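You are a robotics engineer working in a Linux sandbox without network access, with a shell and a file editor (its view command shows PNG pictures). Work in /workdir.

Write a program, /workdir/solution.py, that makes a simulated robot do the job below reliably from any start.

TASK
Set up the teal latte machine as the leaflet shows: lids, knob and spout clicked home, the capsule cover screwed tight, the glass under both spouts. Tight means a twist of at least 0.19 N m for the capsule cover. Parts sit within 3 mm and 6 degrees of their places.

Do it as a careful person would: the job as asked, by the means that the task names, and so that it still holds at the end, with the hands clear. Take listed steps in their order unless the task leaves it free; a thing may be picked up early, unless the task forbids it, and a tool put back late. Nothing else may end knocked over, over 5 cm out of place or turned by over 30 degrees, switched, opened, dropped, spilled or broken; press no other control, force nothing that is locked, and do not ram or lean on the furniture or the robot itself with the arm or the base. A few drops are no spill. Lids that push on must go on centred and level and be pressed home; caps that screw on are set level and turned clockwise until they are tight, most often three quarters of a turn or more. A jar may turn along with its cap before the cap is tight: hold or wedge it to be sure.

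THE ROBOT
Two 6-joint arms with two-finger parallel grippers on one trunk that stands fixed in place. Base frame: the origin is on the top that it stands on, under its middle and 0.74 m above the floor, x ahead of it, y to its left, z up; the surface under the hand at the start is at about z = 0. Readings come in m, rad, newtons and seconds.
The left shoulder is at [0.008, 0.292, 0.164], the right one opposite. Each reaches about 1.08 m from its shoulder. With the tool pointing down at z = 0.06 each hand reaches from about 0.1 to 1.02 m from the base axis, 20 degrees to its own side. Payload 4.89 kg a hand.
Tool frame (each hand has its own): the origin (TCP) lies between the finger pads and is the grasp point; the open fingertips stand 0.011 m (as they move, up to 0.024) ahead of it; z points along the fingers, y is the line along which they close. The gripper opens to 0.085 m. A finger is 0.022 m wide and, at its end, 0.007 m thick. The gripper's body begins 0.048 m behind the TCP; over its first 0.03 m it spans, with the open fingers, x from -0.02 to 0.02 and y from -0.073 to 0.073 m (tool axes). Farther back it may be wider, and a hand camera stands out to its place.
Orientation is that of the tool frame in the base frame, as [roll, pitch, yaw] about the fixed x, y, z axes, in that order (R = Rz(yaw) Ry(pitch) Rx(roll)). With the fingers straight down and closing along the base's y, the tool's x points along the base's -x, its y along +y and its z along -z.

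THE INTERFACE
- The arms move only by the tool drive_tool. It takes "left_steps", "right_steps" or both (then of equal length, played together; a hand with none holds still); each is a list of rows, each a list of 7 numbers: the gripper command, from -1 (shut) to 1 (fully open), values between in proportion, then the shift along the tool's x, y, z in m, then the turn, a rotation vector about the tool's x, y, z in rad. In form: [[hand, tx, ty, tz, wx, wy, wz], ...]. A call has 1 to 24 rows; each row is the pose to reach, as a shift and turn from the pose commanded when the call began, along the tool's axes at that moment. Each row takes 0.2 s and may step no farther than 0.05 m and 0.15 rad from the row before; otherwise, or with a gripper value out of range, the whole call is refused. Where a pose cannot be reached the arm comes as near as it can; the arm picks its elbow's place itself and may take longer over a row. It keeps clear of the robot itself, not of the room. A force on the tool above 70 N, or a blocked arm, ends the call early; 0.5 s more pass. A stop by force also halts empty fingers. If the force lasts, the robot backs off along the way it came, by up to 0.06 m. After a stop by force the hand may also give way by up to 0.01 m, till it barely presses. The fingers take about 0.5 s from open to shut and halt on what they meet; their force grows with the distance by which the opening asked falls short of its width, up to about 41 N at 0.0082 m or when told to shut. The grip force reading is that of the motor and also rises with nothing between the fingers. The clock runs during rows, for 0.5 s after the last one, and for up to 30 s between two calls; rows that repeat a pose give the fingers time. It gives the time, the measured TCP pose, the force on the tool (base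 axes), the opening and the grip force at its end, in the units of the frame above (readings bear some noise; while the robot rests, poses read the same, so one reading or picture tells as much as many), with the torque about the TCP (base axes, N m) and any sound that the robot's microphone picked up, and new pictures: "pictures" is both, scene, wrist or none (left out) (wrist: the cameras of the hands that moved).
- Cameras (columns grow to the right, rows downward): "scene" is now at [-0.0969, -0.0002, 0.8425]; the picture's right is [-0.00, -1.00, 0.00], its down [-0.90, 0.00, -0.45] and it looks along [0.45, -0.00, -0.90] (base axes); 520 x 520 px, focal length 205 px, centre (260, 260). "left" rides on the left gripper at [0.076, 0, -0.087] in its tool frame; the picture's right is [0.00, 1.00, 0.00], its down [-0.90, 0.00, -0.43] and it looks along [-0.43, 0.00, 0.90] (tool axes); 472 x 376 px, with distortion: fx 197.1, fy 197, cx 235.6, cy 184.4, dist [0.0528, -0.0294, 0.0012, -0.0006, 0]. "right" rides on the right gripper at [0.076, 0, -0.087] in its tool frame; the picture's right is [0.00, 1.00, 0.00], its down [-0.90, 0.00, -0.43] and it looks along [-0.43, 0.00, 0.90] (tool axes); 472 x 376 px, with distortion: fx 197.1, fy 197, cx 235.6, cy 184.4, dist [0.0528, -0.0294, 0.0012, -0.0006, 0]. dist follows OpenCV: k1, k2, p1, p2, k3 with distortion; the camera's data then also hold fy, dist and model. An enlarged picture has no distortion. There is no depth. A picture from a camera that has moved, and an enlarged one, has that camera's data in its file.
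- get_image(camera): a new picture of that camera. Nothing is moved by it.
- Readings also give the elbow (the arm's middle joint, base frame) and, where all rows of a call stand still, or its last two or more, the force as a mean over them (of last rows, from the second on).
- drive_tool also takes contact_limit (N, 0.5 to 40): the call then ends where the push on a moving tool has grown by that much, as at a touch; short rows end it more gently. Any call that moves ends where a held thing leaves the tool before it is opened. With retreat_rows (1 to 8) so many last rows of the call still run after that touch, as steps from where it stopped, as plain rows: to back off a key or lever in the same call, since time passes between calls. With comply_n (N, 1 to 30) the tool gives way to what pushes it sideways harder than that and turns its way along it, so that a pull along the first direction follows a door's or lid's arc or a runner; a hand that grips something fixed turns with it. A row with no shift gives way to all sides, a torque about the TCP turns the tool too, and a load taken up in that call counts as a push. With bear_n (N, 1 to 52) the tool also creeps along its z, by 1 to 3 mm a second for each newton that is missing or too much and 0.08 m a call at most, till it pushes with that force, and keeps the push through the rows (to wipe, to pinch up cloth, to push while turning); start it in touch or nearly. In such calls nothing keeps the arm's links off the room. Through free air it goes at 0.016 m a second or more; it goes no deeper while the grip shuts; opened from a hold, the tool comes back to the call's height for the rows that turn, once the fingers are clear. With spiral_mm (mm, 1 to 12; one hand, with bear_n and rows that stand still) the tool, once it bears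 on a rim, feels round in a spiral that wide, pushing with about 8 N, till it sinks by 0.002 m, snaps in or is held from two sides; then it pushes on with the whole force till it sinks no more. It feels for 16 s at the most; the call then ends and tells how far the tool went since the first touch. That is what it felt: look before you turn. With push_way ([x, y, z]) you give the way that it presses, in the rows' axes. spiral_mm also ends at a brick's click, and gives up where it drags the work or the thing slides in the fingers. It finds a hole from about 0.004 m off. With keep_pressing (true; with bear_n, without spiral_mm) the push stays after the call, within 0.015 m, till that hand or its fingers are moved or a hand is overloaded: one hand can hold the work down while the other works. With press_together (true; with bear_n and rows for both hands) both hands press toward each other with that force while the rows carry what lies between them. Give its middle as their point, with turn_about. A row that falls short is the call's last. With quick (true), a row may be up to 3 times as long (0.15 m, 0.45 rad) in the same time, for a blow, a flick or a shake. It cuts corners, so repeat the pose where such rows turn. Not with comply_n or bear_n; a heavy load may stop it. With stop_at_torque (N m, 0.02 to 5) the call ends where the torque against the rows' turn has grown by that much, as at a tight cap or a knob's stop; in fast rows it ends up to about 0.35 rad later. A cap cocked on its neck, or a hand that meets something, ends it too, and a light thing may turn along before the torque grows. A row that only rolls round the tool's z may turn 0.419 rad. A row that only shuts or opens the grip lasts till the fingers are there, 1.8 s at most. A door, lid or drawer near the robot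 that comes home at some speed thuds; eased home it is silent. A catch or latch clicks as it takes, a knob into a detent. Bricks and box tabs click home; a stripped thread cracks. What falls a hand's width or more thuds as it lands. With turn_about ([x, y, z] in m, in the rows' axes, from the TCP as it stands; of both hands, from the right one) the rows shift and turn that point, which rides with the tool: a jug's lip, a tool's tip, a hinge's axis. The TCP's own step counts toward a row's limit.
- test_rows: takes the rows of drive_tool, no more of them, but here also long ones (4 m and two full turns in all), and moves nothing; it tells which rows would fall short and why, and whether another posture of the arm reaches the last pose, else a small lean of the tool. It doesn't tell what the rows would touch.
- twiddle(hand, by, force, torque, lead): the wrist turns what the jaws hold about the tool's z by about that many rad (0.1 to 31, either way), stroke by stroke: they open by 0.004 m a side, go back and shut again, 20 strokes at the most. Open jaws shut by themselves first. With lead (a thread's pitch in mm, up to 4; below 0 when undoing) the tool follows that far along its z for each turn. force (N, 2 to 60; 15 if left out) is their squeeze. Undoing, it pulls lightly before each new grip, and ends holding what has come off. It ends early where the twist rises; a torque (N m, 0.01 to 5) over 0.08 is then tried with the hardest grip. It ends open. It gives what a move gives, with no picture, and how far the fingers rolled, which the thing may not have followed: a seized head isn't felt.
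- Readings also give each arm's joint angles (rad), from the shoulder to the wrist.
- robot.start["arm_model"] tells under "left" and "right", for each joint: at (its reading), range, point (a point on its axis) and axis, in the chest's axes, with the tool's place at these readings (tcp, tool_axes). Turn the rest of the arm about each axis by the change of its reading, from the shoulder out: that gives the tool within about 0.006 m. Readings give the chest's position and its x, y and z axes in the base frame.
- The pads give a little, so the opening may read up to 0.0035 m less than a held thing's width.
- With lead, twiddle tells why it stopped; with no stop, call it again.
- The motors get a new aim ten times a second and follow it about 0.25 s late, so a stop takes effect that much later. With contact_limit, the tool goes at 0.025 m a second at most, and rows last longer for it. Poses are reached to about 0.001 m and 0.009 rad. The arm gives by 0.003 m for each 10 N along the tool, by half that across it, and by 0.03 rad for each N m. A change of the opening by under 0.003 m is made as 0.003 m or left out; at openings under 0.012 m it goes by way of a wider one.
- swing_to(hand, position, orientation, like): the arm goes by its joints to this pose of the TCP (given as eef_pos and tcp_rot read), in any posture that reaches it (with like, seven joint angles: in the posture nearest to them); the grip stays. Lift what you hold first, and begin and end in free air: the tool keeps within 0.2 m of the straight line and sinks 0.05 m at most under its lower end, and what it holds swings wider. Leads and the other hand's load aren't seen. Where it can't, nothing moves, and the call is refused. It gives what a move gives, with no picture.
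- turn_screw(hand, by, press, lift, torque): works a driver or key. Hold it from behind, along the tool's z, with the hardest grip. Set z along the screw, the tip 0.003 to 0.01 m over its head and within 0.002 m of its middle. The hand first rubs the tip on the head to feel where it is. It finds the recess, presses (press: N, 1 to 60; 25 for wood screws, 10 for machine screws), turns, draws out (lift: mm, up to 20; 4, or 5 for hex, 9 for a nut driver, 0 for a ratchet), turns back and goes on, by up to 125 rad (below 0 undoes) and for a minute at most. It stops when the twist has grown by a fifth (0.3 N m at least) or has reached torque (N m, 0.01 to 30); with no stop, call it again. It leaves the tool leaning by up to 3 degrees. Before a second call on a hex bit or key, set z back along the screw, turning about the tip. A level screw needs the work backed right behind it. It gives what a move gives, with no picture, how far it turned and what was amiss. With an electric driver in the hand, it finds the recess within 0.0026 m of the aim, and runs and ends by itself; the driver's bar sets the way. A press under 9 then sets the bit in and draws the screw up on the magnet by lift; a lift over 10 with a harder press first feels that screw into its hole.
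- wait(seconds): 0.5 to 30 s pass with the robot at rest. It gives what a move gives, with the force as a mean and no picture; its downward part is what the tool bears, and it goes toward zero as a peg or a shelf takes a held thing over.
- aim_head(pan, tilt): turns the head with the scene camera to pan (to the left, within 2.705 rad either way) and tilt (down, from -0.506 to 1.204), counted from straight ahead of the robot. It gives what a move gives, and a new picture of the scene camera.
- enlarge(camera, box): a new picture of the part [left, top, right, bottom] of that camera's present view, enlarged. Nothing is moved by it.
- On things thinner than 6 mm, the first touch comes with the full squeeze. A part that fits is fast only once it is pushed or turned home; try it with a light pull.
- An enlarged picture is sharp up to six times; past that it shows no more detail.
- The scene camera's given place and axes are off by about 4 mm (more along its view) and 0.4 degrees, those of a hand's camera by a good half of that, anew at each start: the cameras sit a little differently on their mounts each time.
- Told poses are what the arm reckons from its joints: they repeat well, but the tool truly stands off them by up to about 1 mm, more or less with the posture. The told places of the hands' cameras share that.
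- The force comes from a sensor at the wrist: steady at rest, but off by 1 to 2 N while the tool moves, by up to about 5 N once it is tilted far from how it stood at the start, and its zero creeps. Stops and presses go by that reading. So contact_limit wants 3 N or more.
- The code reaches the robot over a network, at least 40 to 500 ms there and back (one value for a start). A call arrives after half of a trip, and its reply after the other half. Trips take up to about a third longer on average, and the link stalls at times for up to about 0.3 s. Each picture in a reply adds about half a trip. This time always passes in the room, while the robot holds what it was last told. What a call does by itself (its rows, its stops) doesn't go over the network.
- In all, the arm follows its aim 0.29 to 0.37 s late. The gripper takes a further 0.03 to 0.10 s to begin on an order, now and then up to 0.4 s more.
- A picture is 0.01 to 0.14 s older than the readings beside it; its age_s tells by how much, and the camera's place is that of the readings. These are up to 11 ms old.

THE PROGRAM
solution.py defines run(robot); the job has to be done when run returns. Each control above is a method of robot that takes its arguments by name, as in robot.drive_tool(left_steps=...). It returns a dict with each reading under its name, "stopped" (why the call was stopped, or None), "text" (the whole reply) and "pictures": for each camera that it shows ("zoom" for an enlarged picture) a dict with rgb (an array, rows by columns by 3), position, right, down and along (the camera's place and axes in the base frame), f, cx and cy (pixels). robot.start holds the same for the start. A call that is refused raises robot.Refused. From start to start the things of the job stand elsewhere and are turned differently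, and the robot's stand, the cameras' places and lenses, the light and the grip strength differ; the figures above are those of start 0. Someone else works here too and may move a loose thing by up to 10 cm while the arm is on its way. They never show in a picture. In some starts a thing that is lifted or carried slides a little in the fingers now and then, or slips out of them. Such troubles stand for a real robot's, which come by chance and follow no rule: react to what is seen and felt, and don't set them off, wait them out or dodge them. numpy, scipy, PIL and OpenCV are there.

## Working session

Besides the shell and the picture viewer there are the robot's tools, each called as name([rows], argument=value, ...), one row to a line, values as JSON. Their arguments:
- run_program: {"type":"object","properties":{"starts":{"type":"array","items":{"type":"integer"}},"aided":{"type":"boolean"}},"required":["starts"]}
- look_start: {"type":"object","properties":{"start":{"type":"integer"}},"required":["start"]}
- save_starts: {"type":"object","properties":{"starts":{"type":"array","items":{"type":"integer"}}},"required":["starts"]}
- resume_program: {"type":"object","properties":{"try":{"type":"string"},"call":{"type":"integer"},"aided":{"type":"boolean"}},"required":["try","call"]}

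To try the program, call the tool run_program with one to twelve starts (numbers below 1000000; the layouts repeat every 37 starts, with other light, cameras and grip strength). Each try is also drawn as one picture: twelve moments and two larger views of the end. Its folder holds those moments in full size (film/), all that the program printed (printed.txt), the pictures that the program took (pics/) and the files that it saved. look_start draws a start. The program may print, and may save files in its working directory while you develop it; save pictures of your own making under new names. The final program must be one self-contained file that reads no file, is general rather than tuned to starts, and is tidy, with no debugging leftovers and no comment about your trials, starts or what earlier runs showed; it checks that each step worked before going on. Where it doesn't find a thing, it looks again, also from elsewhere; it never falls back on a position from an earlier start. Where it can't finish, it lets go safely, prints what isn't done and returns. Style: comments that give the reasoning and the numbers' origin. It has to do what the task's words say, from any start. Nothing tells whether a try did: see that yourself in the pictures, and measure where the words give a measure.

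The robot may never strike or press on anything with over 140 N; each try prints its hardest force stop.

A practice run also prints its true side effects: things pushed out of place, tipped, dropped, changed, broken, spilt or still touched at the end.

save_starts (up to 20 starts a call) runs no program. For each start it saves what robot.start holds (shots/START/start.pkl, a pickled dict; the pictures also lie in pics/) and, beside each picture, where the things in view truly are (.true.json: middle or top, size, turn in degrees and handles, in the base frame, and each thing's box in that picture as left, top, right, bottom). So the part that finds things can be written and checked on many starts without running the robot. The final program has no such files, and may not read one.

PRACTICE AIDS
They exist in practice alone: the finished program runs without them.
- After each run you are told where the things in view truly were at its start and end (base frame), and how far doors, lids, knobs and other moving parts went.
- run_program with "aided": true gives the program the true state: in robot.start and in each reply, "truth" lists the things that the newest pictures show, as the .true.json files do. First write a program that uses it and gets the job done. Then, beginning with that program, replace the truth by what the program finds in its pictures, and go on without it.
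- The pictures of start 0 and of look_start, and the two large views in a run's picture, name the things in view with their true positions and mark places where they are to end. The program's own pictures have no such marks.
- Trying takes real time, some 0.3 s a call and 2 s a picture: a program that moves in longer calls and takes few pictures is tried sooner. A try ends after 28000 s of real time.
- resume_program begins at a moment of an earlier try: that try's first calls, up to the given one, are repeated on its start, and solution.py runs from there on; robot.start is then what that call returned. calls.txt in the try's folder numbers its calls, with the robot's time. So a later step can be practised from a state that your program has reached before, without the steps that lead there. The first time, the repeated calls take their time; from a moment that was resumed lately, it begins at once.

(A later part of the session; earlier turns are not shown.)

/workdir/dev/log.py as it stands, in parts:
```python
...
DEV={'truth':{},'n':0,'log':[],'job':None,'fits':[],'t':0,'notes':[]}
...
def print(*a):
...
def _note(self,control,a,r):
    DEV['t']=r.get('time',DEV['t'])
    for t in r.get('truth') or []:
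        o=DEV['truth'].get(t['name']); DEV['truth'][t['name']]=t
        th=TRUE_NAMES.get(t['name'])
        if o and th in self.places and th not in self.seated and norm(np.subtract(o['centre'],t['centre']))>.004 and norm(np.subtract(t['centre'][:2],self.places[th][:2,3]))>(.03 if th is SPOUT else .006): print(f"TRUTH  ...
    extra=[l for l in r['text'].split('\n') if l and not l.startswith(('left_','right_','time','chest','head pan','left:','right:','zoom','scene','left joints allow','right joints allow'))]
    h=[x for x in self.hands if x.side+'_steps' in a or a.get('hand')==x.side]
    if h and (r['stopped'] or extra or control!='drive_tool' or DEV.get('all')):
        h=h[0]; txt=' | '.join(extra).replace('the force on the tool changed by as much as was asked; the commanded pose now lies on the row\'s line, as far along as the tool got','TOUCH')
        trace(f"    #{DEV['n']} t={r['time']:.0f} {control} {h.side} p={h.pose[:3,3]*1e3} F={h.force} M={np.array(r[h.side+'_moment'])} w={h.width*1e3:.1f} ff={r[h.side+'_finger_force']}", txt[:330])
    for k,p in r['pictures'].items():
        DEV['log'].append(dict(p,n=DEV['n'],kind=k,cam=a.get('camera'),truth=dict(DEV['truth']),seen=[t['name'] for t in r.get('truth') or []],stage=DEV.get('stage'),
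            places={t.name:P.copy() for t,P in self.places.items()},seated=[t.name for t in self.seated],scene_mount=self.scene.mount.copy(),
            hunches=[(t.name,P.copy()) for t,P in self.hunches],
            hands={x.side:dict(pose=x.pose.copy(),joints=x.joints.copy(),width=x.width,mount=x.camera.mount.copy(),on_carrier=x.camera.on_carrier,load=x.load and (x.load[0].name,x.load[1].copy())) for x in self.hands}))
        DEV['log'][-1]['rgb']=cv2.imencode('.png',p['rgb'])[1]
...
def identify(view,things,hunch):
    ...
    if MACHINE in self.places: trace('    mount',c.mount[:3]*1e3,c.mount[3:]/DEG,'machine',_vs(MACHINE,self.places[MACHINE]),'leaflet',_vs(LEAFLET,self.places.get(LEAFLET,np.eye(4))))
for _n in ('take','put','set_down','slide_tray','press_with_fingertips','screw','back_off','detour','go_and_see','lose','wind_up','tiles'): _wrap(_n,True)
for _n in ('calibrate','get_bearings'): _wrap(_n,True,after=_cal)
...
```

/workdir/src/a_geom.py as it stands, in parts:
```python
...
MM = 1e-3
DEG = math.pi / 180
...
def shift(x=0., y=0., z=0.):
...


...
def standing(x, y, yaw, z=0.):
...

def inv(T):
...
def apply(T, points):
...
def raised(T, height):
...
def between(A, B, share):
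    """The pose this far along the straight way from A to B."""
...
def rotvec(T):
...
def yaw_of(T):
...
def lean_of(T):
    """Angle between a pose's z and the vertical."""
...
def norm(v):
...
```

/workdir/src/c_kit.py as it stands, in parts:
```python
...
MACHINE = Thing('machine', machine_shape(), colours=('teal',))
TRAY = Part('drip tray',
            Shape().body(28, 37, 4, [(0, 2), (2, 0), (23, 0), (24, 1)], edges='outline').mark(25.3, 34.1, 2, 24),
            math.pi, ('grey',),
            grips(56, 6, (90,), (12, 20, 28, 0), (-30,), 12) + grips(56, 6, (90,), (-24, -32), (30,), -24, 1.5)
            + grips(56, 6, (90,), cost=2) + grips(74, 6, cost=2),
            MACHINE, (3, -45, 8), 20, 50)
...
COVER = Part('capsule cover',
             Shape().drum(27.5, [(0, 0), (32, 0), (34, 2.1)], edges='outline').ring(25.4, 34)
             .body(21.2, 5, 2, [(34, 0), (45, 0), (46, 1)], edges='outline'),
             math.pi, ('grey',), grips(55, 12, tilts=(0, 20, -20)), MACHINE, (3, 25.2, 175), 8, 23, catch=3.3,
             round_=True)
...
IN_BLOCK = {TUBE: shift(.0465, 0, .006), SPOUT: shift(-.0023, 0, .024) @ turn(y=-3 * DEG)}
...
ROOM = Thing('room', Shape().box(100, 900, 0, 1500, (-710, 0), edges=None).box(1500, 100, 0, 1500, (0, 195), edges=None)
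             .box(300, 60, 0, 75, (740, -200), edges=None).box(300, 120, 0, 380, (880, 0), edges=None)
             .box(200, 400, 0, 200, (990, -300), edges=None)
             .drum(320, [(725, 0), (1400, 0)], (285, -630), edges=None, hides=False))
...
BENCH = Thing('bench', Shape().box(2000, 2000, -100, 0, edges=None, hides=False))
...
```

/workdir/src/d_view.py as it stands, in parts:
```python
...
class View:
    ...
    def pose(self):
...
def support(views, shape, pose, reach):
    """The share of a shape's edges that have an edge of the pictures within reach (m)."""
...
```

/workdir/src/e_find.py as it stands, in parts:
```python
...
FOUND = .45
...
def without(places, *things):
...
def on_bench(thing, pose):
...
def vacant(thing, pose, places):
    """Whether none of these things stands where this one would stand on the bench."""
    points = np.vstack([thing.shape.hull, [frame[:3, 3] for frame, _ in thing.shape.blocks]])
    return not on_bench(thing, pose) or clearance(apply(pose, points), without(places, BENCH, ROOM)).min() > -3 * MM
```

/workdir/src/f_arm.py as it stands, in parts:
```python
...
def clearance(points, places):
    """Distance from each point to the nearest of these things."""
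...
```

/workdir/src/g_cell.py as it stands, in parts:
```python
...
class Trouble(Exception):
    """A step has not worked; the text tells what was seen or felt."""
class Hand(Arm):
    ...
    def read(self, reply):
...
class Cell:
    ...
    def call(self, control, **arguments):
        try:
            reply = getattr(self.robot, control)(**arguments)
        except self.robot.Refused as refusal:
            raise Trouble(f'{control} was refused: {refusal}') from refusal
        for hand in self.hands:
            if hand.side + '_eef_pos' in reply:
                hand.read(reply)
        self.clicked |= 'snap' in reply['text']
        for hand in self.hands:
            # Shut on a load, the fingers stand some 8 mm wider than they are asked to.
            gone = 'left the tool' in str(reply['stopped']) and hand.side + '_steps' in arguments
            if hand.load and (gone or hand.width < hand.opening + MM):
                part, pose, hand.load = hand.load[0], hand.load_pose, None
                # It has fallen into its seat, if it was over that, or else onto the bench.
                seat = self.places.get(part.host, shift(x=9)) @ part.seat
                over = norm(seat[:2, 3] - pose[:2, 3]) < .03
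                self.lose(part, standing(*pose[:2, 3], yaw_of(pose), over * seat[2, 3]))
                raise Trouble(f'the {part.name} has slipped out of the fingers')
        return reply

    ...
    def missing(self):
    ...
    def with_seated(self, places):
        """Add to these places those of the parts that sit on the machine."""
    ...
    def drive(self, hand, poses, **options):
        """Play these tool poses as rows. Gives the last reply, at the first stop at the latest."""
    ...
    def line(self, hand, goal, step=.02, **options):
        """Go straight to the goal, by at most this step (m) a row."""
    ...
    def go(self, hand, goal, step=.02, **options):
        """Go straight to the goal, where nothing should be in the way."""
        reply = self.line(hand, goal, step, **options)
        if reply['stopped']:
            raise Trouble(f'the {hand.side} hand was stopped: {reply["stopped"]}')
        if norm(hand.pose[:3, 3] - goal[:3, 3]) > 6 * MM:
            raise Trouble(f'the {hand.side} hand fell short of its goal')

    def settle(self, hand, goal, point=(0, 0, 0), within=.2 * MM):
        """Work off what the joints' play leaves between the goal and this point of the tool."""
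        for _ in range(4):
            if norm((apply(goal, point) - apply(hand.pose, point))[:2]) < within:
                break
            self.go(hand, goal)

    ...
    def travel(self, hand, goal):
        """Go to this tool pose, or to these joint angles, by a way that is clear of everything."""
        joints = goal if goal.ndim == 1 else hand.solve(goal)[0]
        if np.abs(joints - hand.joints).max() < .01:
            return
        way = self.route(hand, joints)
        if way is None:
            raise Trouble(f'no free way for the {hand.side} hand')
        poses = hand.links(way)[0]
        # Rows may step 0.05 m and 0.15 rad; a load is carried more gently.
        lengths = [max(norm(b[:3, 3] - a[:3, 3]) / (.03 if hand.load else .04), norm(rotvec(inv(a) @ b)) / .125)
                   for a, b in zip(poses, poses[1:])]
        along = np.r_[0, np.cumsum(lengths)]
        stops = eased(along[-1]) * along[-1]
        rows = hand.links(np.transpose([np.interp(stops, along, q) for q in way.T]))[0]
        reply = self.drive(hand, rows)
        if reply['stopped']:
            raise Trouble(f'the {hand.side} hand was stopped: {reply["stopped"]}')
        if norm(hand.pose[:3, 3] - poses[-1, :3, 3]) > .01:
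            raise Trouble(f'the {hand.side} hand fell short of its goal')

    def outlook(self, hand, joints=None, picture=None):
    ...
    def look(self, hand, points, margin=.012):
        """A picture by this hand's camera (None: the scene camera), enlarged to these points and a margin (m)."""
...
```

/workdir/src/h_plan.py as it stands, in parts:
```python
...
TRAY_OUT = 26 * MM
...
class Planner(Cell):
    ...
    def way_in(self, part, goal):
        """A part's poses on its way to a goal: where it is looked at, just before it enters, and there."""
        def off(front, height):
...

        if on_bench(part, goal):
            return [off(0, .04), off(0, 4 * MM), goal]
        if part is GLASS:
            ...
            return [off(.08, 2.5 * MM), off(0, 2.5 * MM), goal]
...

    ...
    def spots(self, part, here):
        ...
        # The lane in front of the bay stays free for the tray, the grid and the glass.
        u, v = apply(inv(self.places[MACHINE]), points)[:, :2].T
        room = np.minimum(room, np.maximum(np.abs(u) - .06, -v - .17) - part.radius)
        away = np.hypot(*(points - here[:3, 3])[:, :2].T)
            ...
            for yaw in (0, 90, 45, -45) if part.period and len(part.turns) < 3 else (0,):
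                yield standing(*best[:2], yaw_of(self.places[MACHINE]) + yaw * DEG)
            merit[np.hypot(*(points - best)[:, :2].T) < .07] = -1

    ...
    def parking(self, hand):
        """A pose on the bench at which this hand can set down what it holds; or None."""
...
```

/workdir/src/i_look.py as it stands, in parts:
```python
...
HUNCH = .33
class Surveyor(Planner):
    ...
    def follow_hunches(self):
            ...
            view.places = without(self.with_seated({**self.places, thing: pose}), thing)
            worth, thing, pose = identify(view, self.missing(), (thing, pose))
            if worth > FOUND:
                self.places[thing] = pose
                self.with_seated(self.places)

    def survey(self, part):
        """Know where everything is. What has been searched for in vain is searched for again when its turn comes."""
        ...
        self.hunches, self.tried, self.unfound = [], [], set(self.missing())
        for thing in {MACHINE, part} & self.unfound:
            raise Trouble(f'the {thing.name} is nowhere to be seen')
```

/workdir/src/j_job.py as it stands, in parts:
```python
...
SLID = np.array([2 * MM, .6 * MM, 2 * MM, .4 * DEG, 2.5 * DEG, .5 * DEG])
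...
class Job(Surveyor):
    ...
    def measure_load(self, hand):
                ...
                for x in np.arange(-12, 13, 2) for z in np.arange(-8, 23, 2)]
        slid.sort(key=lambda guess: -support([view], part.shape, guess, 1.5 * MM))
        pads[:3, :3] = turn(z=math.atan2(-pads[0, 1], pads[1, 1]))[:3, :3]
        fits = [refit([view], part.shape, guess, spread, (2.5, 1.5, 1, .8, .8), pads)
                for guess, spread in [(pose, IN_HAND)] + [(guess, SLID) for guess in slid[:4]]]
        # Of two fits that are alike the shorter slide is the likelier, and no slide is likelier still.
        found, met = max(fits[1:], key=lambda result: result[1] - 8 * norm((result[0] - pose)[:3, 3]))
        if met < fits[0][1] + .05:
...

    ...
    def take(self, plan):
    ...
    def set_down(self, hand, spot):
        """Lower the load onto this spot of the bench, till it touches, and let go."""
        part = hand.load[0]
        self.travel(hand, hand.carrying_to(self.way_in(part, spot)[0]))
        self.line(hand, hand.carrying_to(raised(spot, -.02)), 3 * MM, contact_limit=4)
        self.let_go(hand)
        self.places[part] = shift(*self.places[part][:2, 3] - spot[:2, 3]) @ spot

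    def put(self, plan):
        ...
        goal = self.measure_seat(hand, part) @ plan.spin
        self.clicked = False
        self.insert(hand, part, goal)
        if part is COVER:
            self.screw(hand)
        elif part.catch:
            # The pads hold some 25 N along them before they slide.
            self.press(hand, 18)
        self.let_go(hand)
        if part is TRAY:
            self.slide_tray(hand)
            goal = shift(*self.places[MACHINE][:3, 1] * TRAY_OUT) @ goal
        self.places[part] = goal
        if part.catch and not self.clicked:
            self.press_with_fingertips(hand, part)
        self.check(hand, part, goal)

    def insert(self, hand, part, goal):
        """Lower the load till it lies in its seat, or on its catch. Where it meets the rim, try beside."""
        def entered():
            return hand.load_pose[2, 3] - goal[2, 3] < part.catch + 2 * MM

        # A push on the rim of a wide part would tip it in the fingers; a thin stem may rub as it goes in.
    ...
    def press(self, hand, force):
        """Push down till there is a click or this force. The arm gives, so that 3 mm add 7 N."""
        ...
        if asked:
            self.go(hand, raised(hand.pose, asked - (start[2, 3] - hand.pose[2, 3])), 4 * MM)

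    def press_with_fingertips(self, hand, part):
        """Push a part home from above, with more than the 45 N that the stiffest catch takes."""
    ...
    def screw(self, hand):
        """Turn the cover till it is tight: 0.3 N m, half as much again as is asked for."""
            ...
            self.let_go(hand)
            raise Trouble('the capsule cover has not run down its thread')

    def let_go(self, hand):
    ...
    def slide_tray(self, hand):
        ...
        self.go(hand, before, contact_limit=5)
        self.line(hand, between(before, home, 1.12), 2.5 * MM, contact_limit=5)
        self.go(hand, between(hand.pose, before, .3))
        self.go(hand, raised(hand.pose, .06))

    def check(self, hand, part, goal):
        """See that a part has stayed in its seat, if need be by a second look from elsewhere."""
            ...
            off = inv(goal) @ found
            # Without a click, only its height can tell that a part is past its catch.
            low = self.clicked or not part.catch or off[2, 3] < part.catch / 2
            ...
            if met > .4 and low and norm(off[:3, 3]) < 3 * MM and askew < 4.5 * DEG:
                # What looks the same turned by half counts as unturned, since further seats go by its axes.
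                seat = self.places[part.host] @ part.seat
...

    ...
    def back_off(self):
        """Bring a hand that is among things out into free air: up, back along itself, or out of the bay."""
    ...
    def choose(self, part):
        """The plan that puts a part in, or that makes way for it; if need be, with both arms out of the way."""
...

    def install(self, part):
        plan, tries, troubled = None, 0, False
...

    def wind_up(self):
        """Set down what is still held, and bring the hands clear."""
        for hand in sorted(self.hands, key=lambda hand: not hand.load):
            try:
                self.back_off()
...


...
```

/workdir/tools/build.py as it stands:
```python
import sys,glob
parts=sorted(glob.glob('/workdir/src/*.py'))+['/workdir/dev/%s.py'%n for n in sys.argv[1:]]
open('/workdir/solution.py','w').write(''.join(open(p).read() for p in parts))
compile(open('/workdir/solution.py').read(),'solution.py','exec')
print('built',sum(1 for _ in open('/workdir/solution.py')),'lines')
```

View /workdir/pics/m.png

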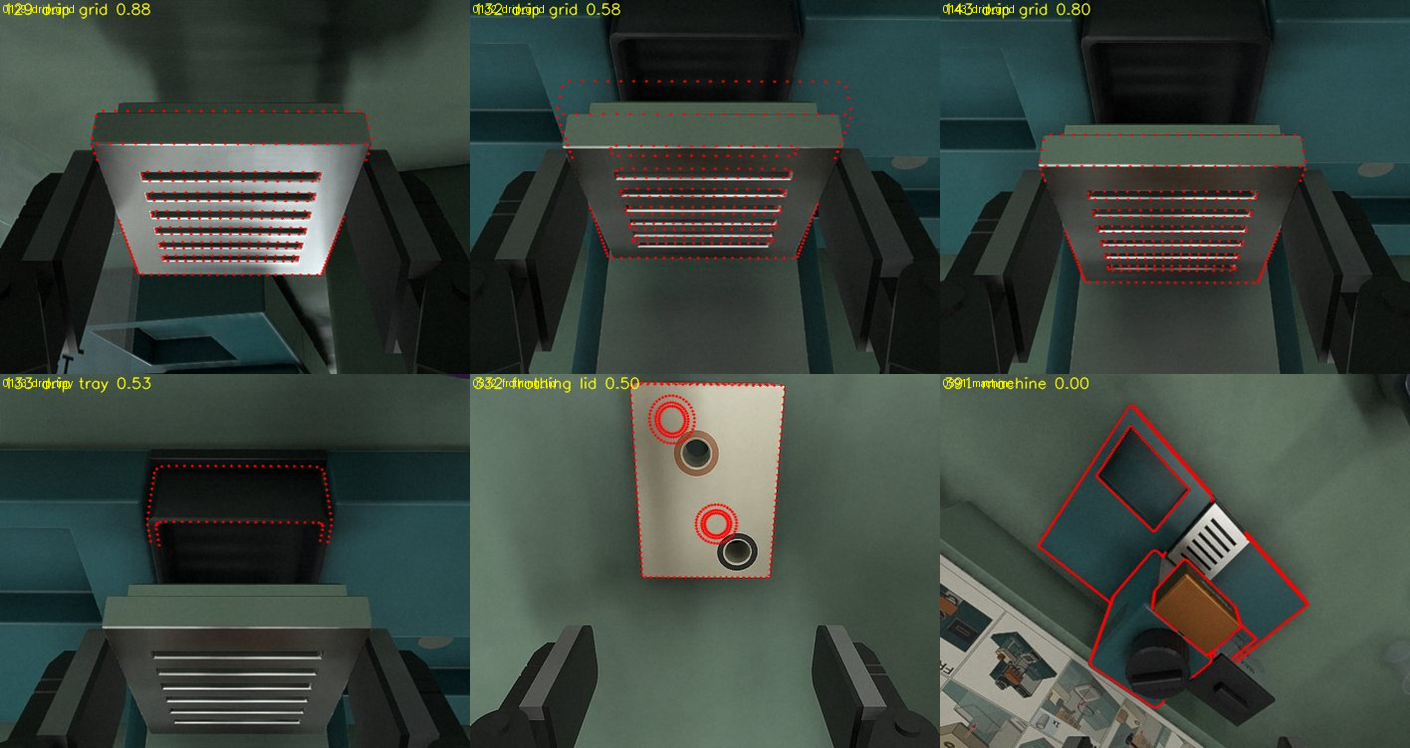

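```bash
cd /workdir; python3 - <<'E'
def sub(path,old,new):
    s=open(path).read(); assert s.count(old)==1,(path,old,s.count(old)); open(path,'w').write(s.replace(old,new))
# vacancy only among things that stand on the bench
sub('src/e_find.py','''    """Whether none of these things stands where this one would stand on the bench."""
    points = np.vstack([thing.shape.hull, [frame[:3, 3] for frame, _ in thing.shape.blocks]])
    return not on_bench(thing, pose) or clearance(apply(pose, points), without(places, BENCH, ROOM)).min() > -3 * MM
''','''    """Whether none of these things stands on the bench where this one would."""
    points = np.vstack([thing.shape.hull, [frame[:3, 3] for frame, _ in thing.shape.blocks]])
    others = {other: there for other, there in without(places, BENCH, ROOM).items() if on_bench(other, there)}
    return not on_bench(thing, pose) or clearance(apply(pose, points), others).min() > -3 * MM
''')
sub('src/i_look.py','''            worth, thing, pose = identify(view, self.missing(), (thing, pose))
            if worth > FOUND:
                self.places[thing] = pose
                self.with_seated(self.places)
''','''            worth, thing, found = identify(view, self.missing(), (thing, pose))
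            # Far from the picture's middle, only a very good fit is taken without a second look.
            aside = norm((found - pose)[:2, 3]) > .015
            if worth > (.7 if aside else FOUND):
                self.places[thing] = found
                self.with_seated(self.places)
            elif aside and worth > HUNCH:
                self.hunches.insert(0, (thing, found))
''')
sub('src/i_look.py','''        for thing in {MACHINE, part} & self.unfound:
            raise''','''        for thing in {MACHINE, part} & self.unfound:
            self.failures[thing] += 1
            raise''')
# wary after a hard stop
sub('src/g_cell.py','''        self.clicked = False

''','''        self.clicked = False
        # After one hard stop, every move is made slowly and ends at a touch.
        self.wary = False

''')
sub('src/g_cell.py','''        self.clicked |= 'snap' in reply['text']
''','''        self.clicked |= 'snap' in reply['text']
        self.wary |= 'passed its limit' in str(reply['stopped'])
''')
sub('src/g_cell.py','''        """Go straight to the goal, where nothing should be in the way."""
        reply = self.line(hand, goal, step, **options)
        if reply['stopped']:
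            raise Trouble(f'the {hand.side} hand was stopped: {reply["stopped"]}')
        if norm(hand.pose[:3, 3] - goal[:3, 3]) > 6 * MM:
            raise Trouble(f'the {hand.side} hand fell short of its goal')
''','''        """Go straight to the goal, where nothing should be in the way."""
        self.arrive(hand, goal, self.line(hand, goal, step, **(self.guard() | options)))

    def guard(self):
        """15 N is well above what the wrist's sensor is off by in a tilted, moving hand."""
        return dict(contact_limit=15) if self.wary else {}

    def arrive(self, hand, goal, reply):
        if reply['stopped']:
            raise Trouble(f'the {hand.side} hand was {reply["stopped"].split(";")[0]}')
        if norm(hand.pose[:3, 3] - goal[:3, 3]) > .01:
            raise Trouble(f'the {hand.side} hand fell short of its goal')
''')
sub('src/g_cell.py','''        reply = self.drive(hand, rows)
        if reply['stopped']:
            raise Trouble(f'the {hand.side} hand was stopped: {reply["stopped"]}')
        if norm(hand.pose[:3, 3] - poses[-1, :3, 3]) > .01:
            raise Trouble(f'the {hand.side} hand fell short of its goal')
''','''        self.arrive(hand, poses[-1], self.drive(hand, rows, **self.guard()))
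''')
sub('src/h_plan.py','''        u, v = apply(inv(self.places[MACHINE]), points)[:, :2].T
''','''        machine = self.places.get(MACHINE, np.eye(4))
        u, v = apply(inv(machine), points)[:, :2].T
''')
sub('src/h_plan.py','''standing(*best[:2], yaw_of(self.places[MACHINE]) + yaw * DEG)''','''standing(*best[:2], yaw_of(machine) + yaw * DEG)''')
sub('src/h_plan.py','''            return [off(0, .04), off(0, 4 * MM), goal]''','''            return [raised(goal, .04), raised(goal, 4 * MM), goal]''')
# job
sub('src/j_job.py','''        slid.sort(key=lambda guess: -support([view], part.shape, guess, 1.5 * MM))
''','''        slid.sort(key=lambda guess: -support([view], part.shape, guess, 1.5 * MM))
        apart = [pose]
        for guess in slid:
            if len(apart) < 7 and min(norm((guess - other)[:3, 3]) for other in apart) > 2.5 * MM:
                apart.append(guess)
''')
sub('src/j_job.py','''[(guess, SLID) for guess in slid[:4]]''','''[(guess, SLID) for guess in apart]''')
sub('src/j_job.py','''        self.clicked = False
        self.insert(hand, part, goal)
        if part is COVER:
            self.screw(hand)
        elif part.catch:
            # The pads hold some 25 N along them before they slide.
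            self.press(hand, 18)
        self.let_go(hand)
        if part is TRAY:
            self.slide_tray(hand)
            goal = shift(*self.places[MACHINE][:3, 1] * TRAY_OUT) @ goal
        self.places[part] = goal
        if part.catch and not self.clicked:
            self.press_with_fingertips(hand, part)
        self.check(hand, part, goal)
''','''        self.insert(hand, part, goal)
        try:
            if part is COVER:
                self.screw(hand)
            elif part.catch:
                # The pads hold some 25 N along them before they slide.
                self.press(hand, 18)
        finally:
            # Whatever goes wrong now, a pull at the part would take its host along.
            self.let_go(hand)
        self.places[part] = goal

    def finish(self, hand, part):
        """Bring home a part that lies in its seat, and check it."""
        if part is TRAY:
            self.slide_tray(hand)
        elif part.catch and part is not COVER and not self.clicked:
            self.press_with_fingertips(hand, part)
        self.check(hand, part, self.places[part])
''')
sub('src/j_job.py','''            self.go(hand, raised(hand.pose, asked - (start[2, 3] - hand.pose[2, 3])), 4 * MM)
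''','''            # Rows count from the pose that was asked for: this only takes the strain off the arm.
            self.line(hand, raised(hand.pose, asked - (start[2, 3] - hand.pose[2, 3])), 4 * MM)
''')
sub('src/j_job.py','''            self.let_go(hand)
            raise Trouble('the capsule cover has not''','''            raise Trouble('the capsule cover has not''')
sub('src/j_job.py','''        part = hand.load[0]
        self.places[part], hand.load = hand.load_pose, None
        self.jaws''','''        if hand.load:
            self.places[hand.load[0]], hand.load = hand.load_pose, None
        self.jaws''')
sub('src/j_job.py','''        self.line(hand, between(before, home, 1.12), 2.5 * MM, contact_limit=5)
''','''        self.line(hand, between(before, home, 1.12), 2.5 * MM, contact_limit=5)
        self.places[TRAY] = self.places[MACHINE] @ TRAY.seat
''')
s=open('src/j_job.py').read()
old=s[s.index("            # Without a click, only its height"):s.index("                # What looks the same turned by half counts")]
new='''            # Without a click, only its height can tell that a part is past its catch. The cover has to be tight.
            past = not part.catch or part is not COVER and off[2, 3] < part.catch / 2
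            askew = lean_of(off) if len(part.turns) > 2 else norm(rotvec(off))
            placed = met > .4 and norm(off[:3, 3]) < 3 * MM and askew < 4.5 * DEG
            if placed and past or self.clicked and (placed or again):
'''
sub('src/j_job.py',old,new)
s=open('src/j_job.py').read()
old=s[s.index("    def install(self, part):"):s.index("    def wind_up(self):")]
new='''    def entered(self, part):
        """Whether a part that is not held lies in its seat, home or nearly."""
        if part not in self.places:
            return False
        off = inv(self.places[part.host] @ part.seat) @ self.places[part]
        out = TRAY_OUT * (part is TRAY) + 4 * MM
        return (abs(off[0, 3]) < 4 * MM and -out < off[1, 3] < 4 * MM and off[2, 3] < part.catch + 3 * MM
                and min(norm(rotvec(off @ spin)) for spin in part.turns) < 10 * DEG)

    def install(self, part):
        """Take a part to its seat and bring it home, setting aside what is in the way."""
        plan, tries, troubled, self.clicked = None, 0, False, False
        for _ in range(14):
            try:
                if troubled:
                    self.back_off()
                troubled = False
                self.survey(part)
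                tries += 1
                # What will not go home at the second time is taken out and put in afresh.
                if plan and self.entered(part) and (self.clicked or tries < 3):
                    return self.finish(plan.hand, part)
                if not (plan and plan.hand.load):
                    plan, tries = self.choose(part), 1
                    if not plan:
                        break
                    self.take(plan)
                # What has failed twice in the hand is set down, to be taken afresh.
                if tries > 2 and plan.part not in IN_BLOCK and (spot := self.parking(plan.hand)) is not None:
                    self.set_down(plan.hand, spot)
                elif plan.spot is not None:
                    self.set_down(plan.hand, plan.spot @ plan.spin)
                else:
                    self.put(plan)
                    tries = 1
                    return self.finish(plan.hand, part)
            except Trouble as trouble:
                print(f'Trouble: {trouble}.')
                troubled = True
                if plan:
                    self.failures.update([(plan.part, plan.hand, plan.grip), (plan.part, plan.hand)])
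                if max(self.failures[MACHINE], self.failures[part]) > 2:
                    break
        raise Trouble(f'the {part.name} could not be fitted')

'''
sub('src/j_job.py',old,new)
sub('src/j_job.py','''        """Set down what is still held, and bring the hands clear."""
''','''        """Set down what is still held, and bring the hands clear."""
        self.wary |= bool(self.missing())
''')
sub('dev/log.py',"('take','put','set_down',","('take','put','finish','set_down',")
sub('dev/log.py',"and th not in self.seated and","and th not in self.seated and DEV.get('stage')!='slide_tray' and")
E
python3 tools/build.py names log; sed -n '/def check/,/the whole job/p' src/j_job.py
```

```text
built 2184 lines
    def check(self, hand, part, goal):
        """See that a part has stayed in its seat, if need be by a second look from elsewhere."""
        if hand.opening < .01:
            self.jaws(hand, .085)
        # The cover's handle may have come to point anywhere.
        spins = part.turns[:12] if part is COVER else [np.eye(4)]
        view = self.look(hand, apply(goal, part.shape.hull))
        for again in (False, True):
            view = again and self.go_and_see(hand, part, goal, .012, distance=.25) or view
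            found, met = max((refit([view], part.shape, goal @ spin, LET_GO) for spin in spins), key=lambda fit: fit[1])
            off = inv(goal) @ found
            # Without a click, only its height can tell that a part is past its catch. The cover has to be tight.
            past = not part.catch or part is not COVER and off[2, 3] < part.catch / 2
            askew = lean_of(off) if len(part.turns) > 2 else norm(rotvec(off))
            placed = met > .4 and norm(off[:3, 3]) < 3 * MM and askew < 4.5 * DEG
            if placed and past or self.clicked and (placed or again):
                # What looks the same turned by half counts as unturned, since further seats go by its axes.
                seat = self.places[part.host] @ part.seat
                self.places[part] = seat @ turn(z=yaw_of(inv(seat) @ found) * (part is COVER))
                self.seated.append(part)
                return
        self.places[part] = found
        if met < SEEN:
            self.lose(part, goal)
        raise Trouble(f'the {part.name} does not sit in its place')

    # --- the whole job
```

```bash
cd /workdir; python3 - <<'E'
def sub(path,old,new):
    s=open(path).read(); assert s.count(old)==1,(path,old,s.count(old)); open(path,'w').write(s.replace(old,new))
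sub('src/j_job.py','''        self.places[part] = goal

    def finish(self, hand, part):
        """Bring home a part that lies in its seat, and check it."""
        if part is TRAY:
            self.slide_tray(hand)
        elif part.catch and part is not COVER and not self.clicked:
            self.press_with_fingertips(hand, part)
        self.check(hand, part, self.places[part])
''','''        self.places[part] = goal
        self.finish(hand, part, shift(*self.places[MACHINE][:3, 1] * TRAY_OUT * (part is TRAY)) @ goal)

    def finish(self, hand, part, home):
        """Bring a part that has entered its seat to this pose, and check it."""
        if part is TRAY:
            self.slide_tray(hand)
        elif part.catch and part is not COVER and not self.clicked:
            self.press_with_fingertips(hand, part)
        self.places[part] = home
        self.check(hand, part, home)
''')
sub('src/j_job.py','''        self.places[TRAY] = self.places[MACHINE] @ TRAY.seat
''','')
s=open('src/j_job.py').read()
old=s[s.index("    def entered(self, part):"):s.index("    def install(self, part):")]
new='''    def home_of(self, part):
        """Where a part that has entered its seat, and is not held, has to end; or None."""
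        for spin in part.turns if part in self.places else ():
            seat = self.places[part.host] @ part.seat
            x, y, z = apply(inv(seat), self.places[part][:3, 3])
            if (abs(x) < 4 * MM and -4 * MM - TRAY_OUT * (part is TRAY) < y < 4 * MM and z < part.catch + 3 * MM
                    and norm(rotvec(inv(seat @ spin) @ self.places[part])) < 10 * DEG):
                return seat @ spin
        return None

'''
sub('src/j_job.py',old,new)
sub('src/j_job.py','''                if plan and self.entered(part) and (self.clicked or tries < 3):
                    return self.finish(plan.hand, part)
''','''                if plan and (home := self.home_of(part)) is not None and (self.clicked or tries < 3):
                    return self.finish(plan.hand, part, home)
''')
sub('src/j_job.py','''                    self.put(plan)
                    tries = 1
                    return self.finish(plan.hand, part)
''','''                    return self.put(plan)
''')
E
python3 tools/build.py names log; python3 -m pyflakes solution.py 2>&1 | head
```

```text
built 2184 lines
python3.13: No module named pyflakes
```

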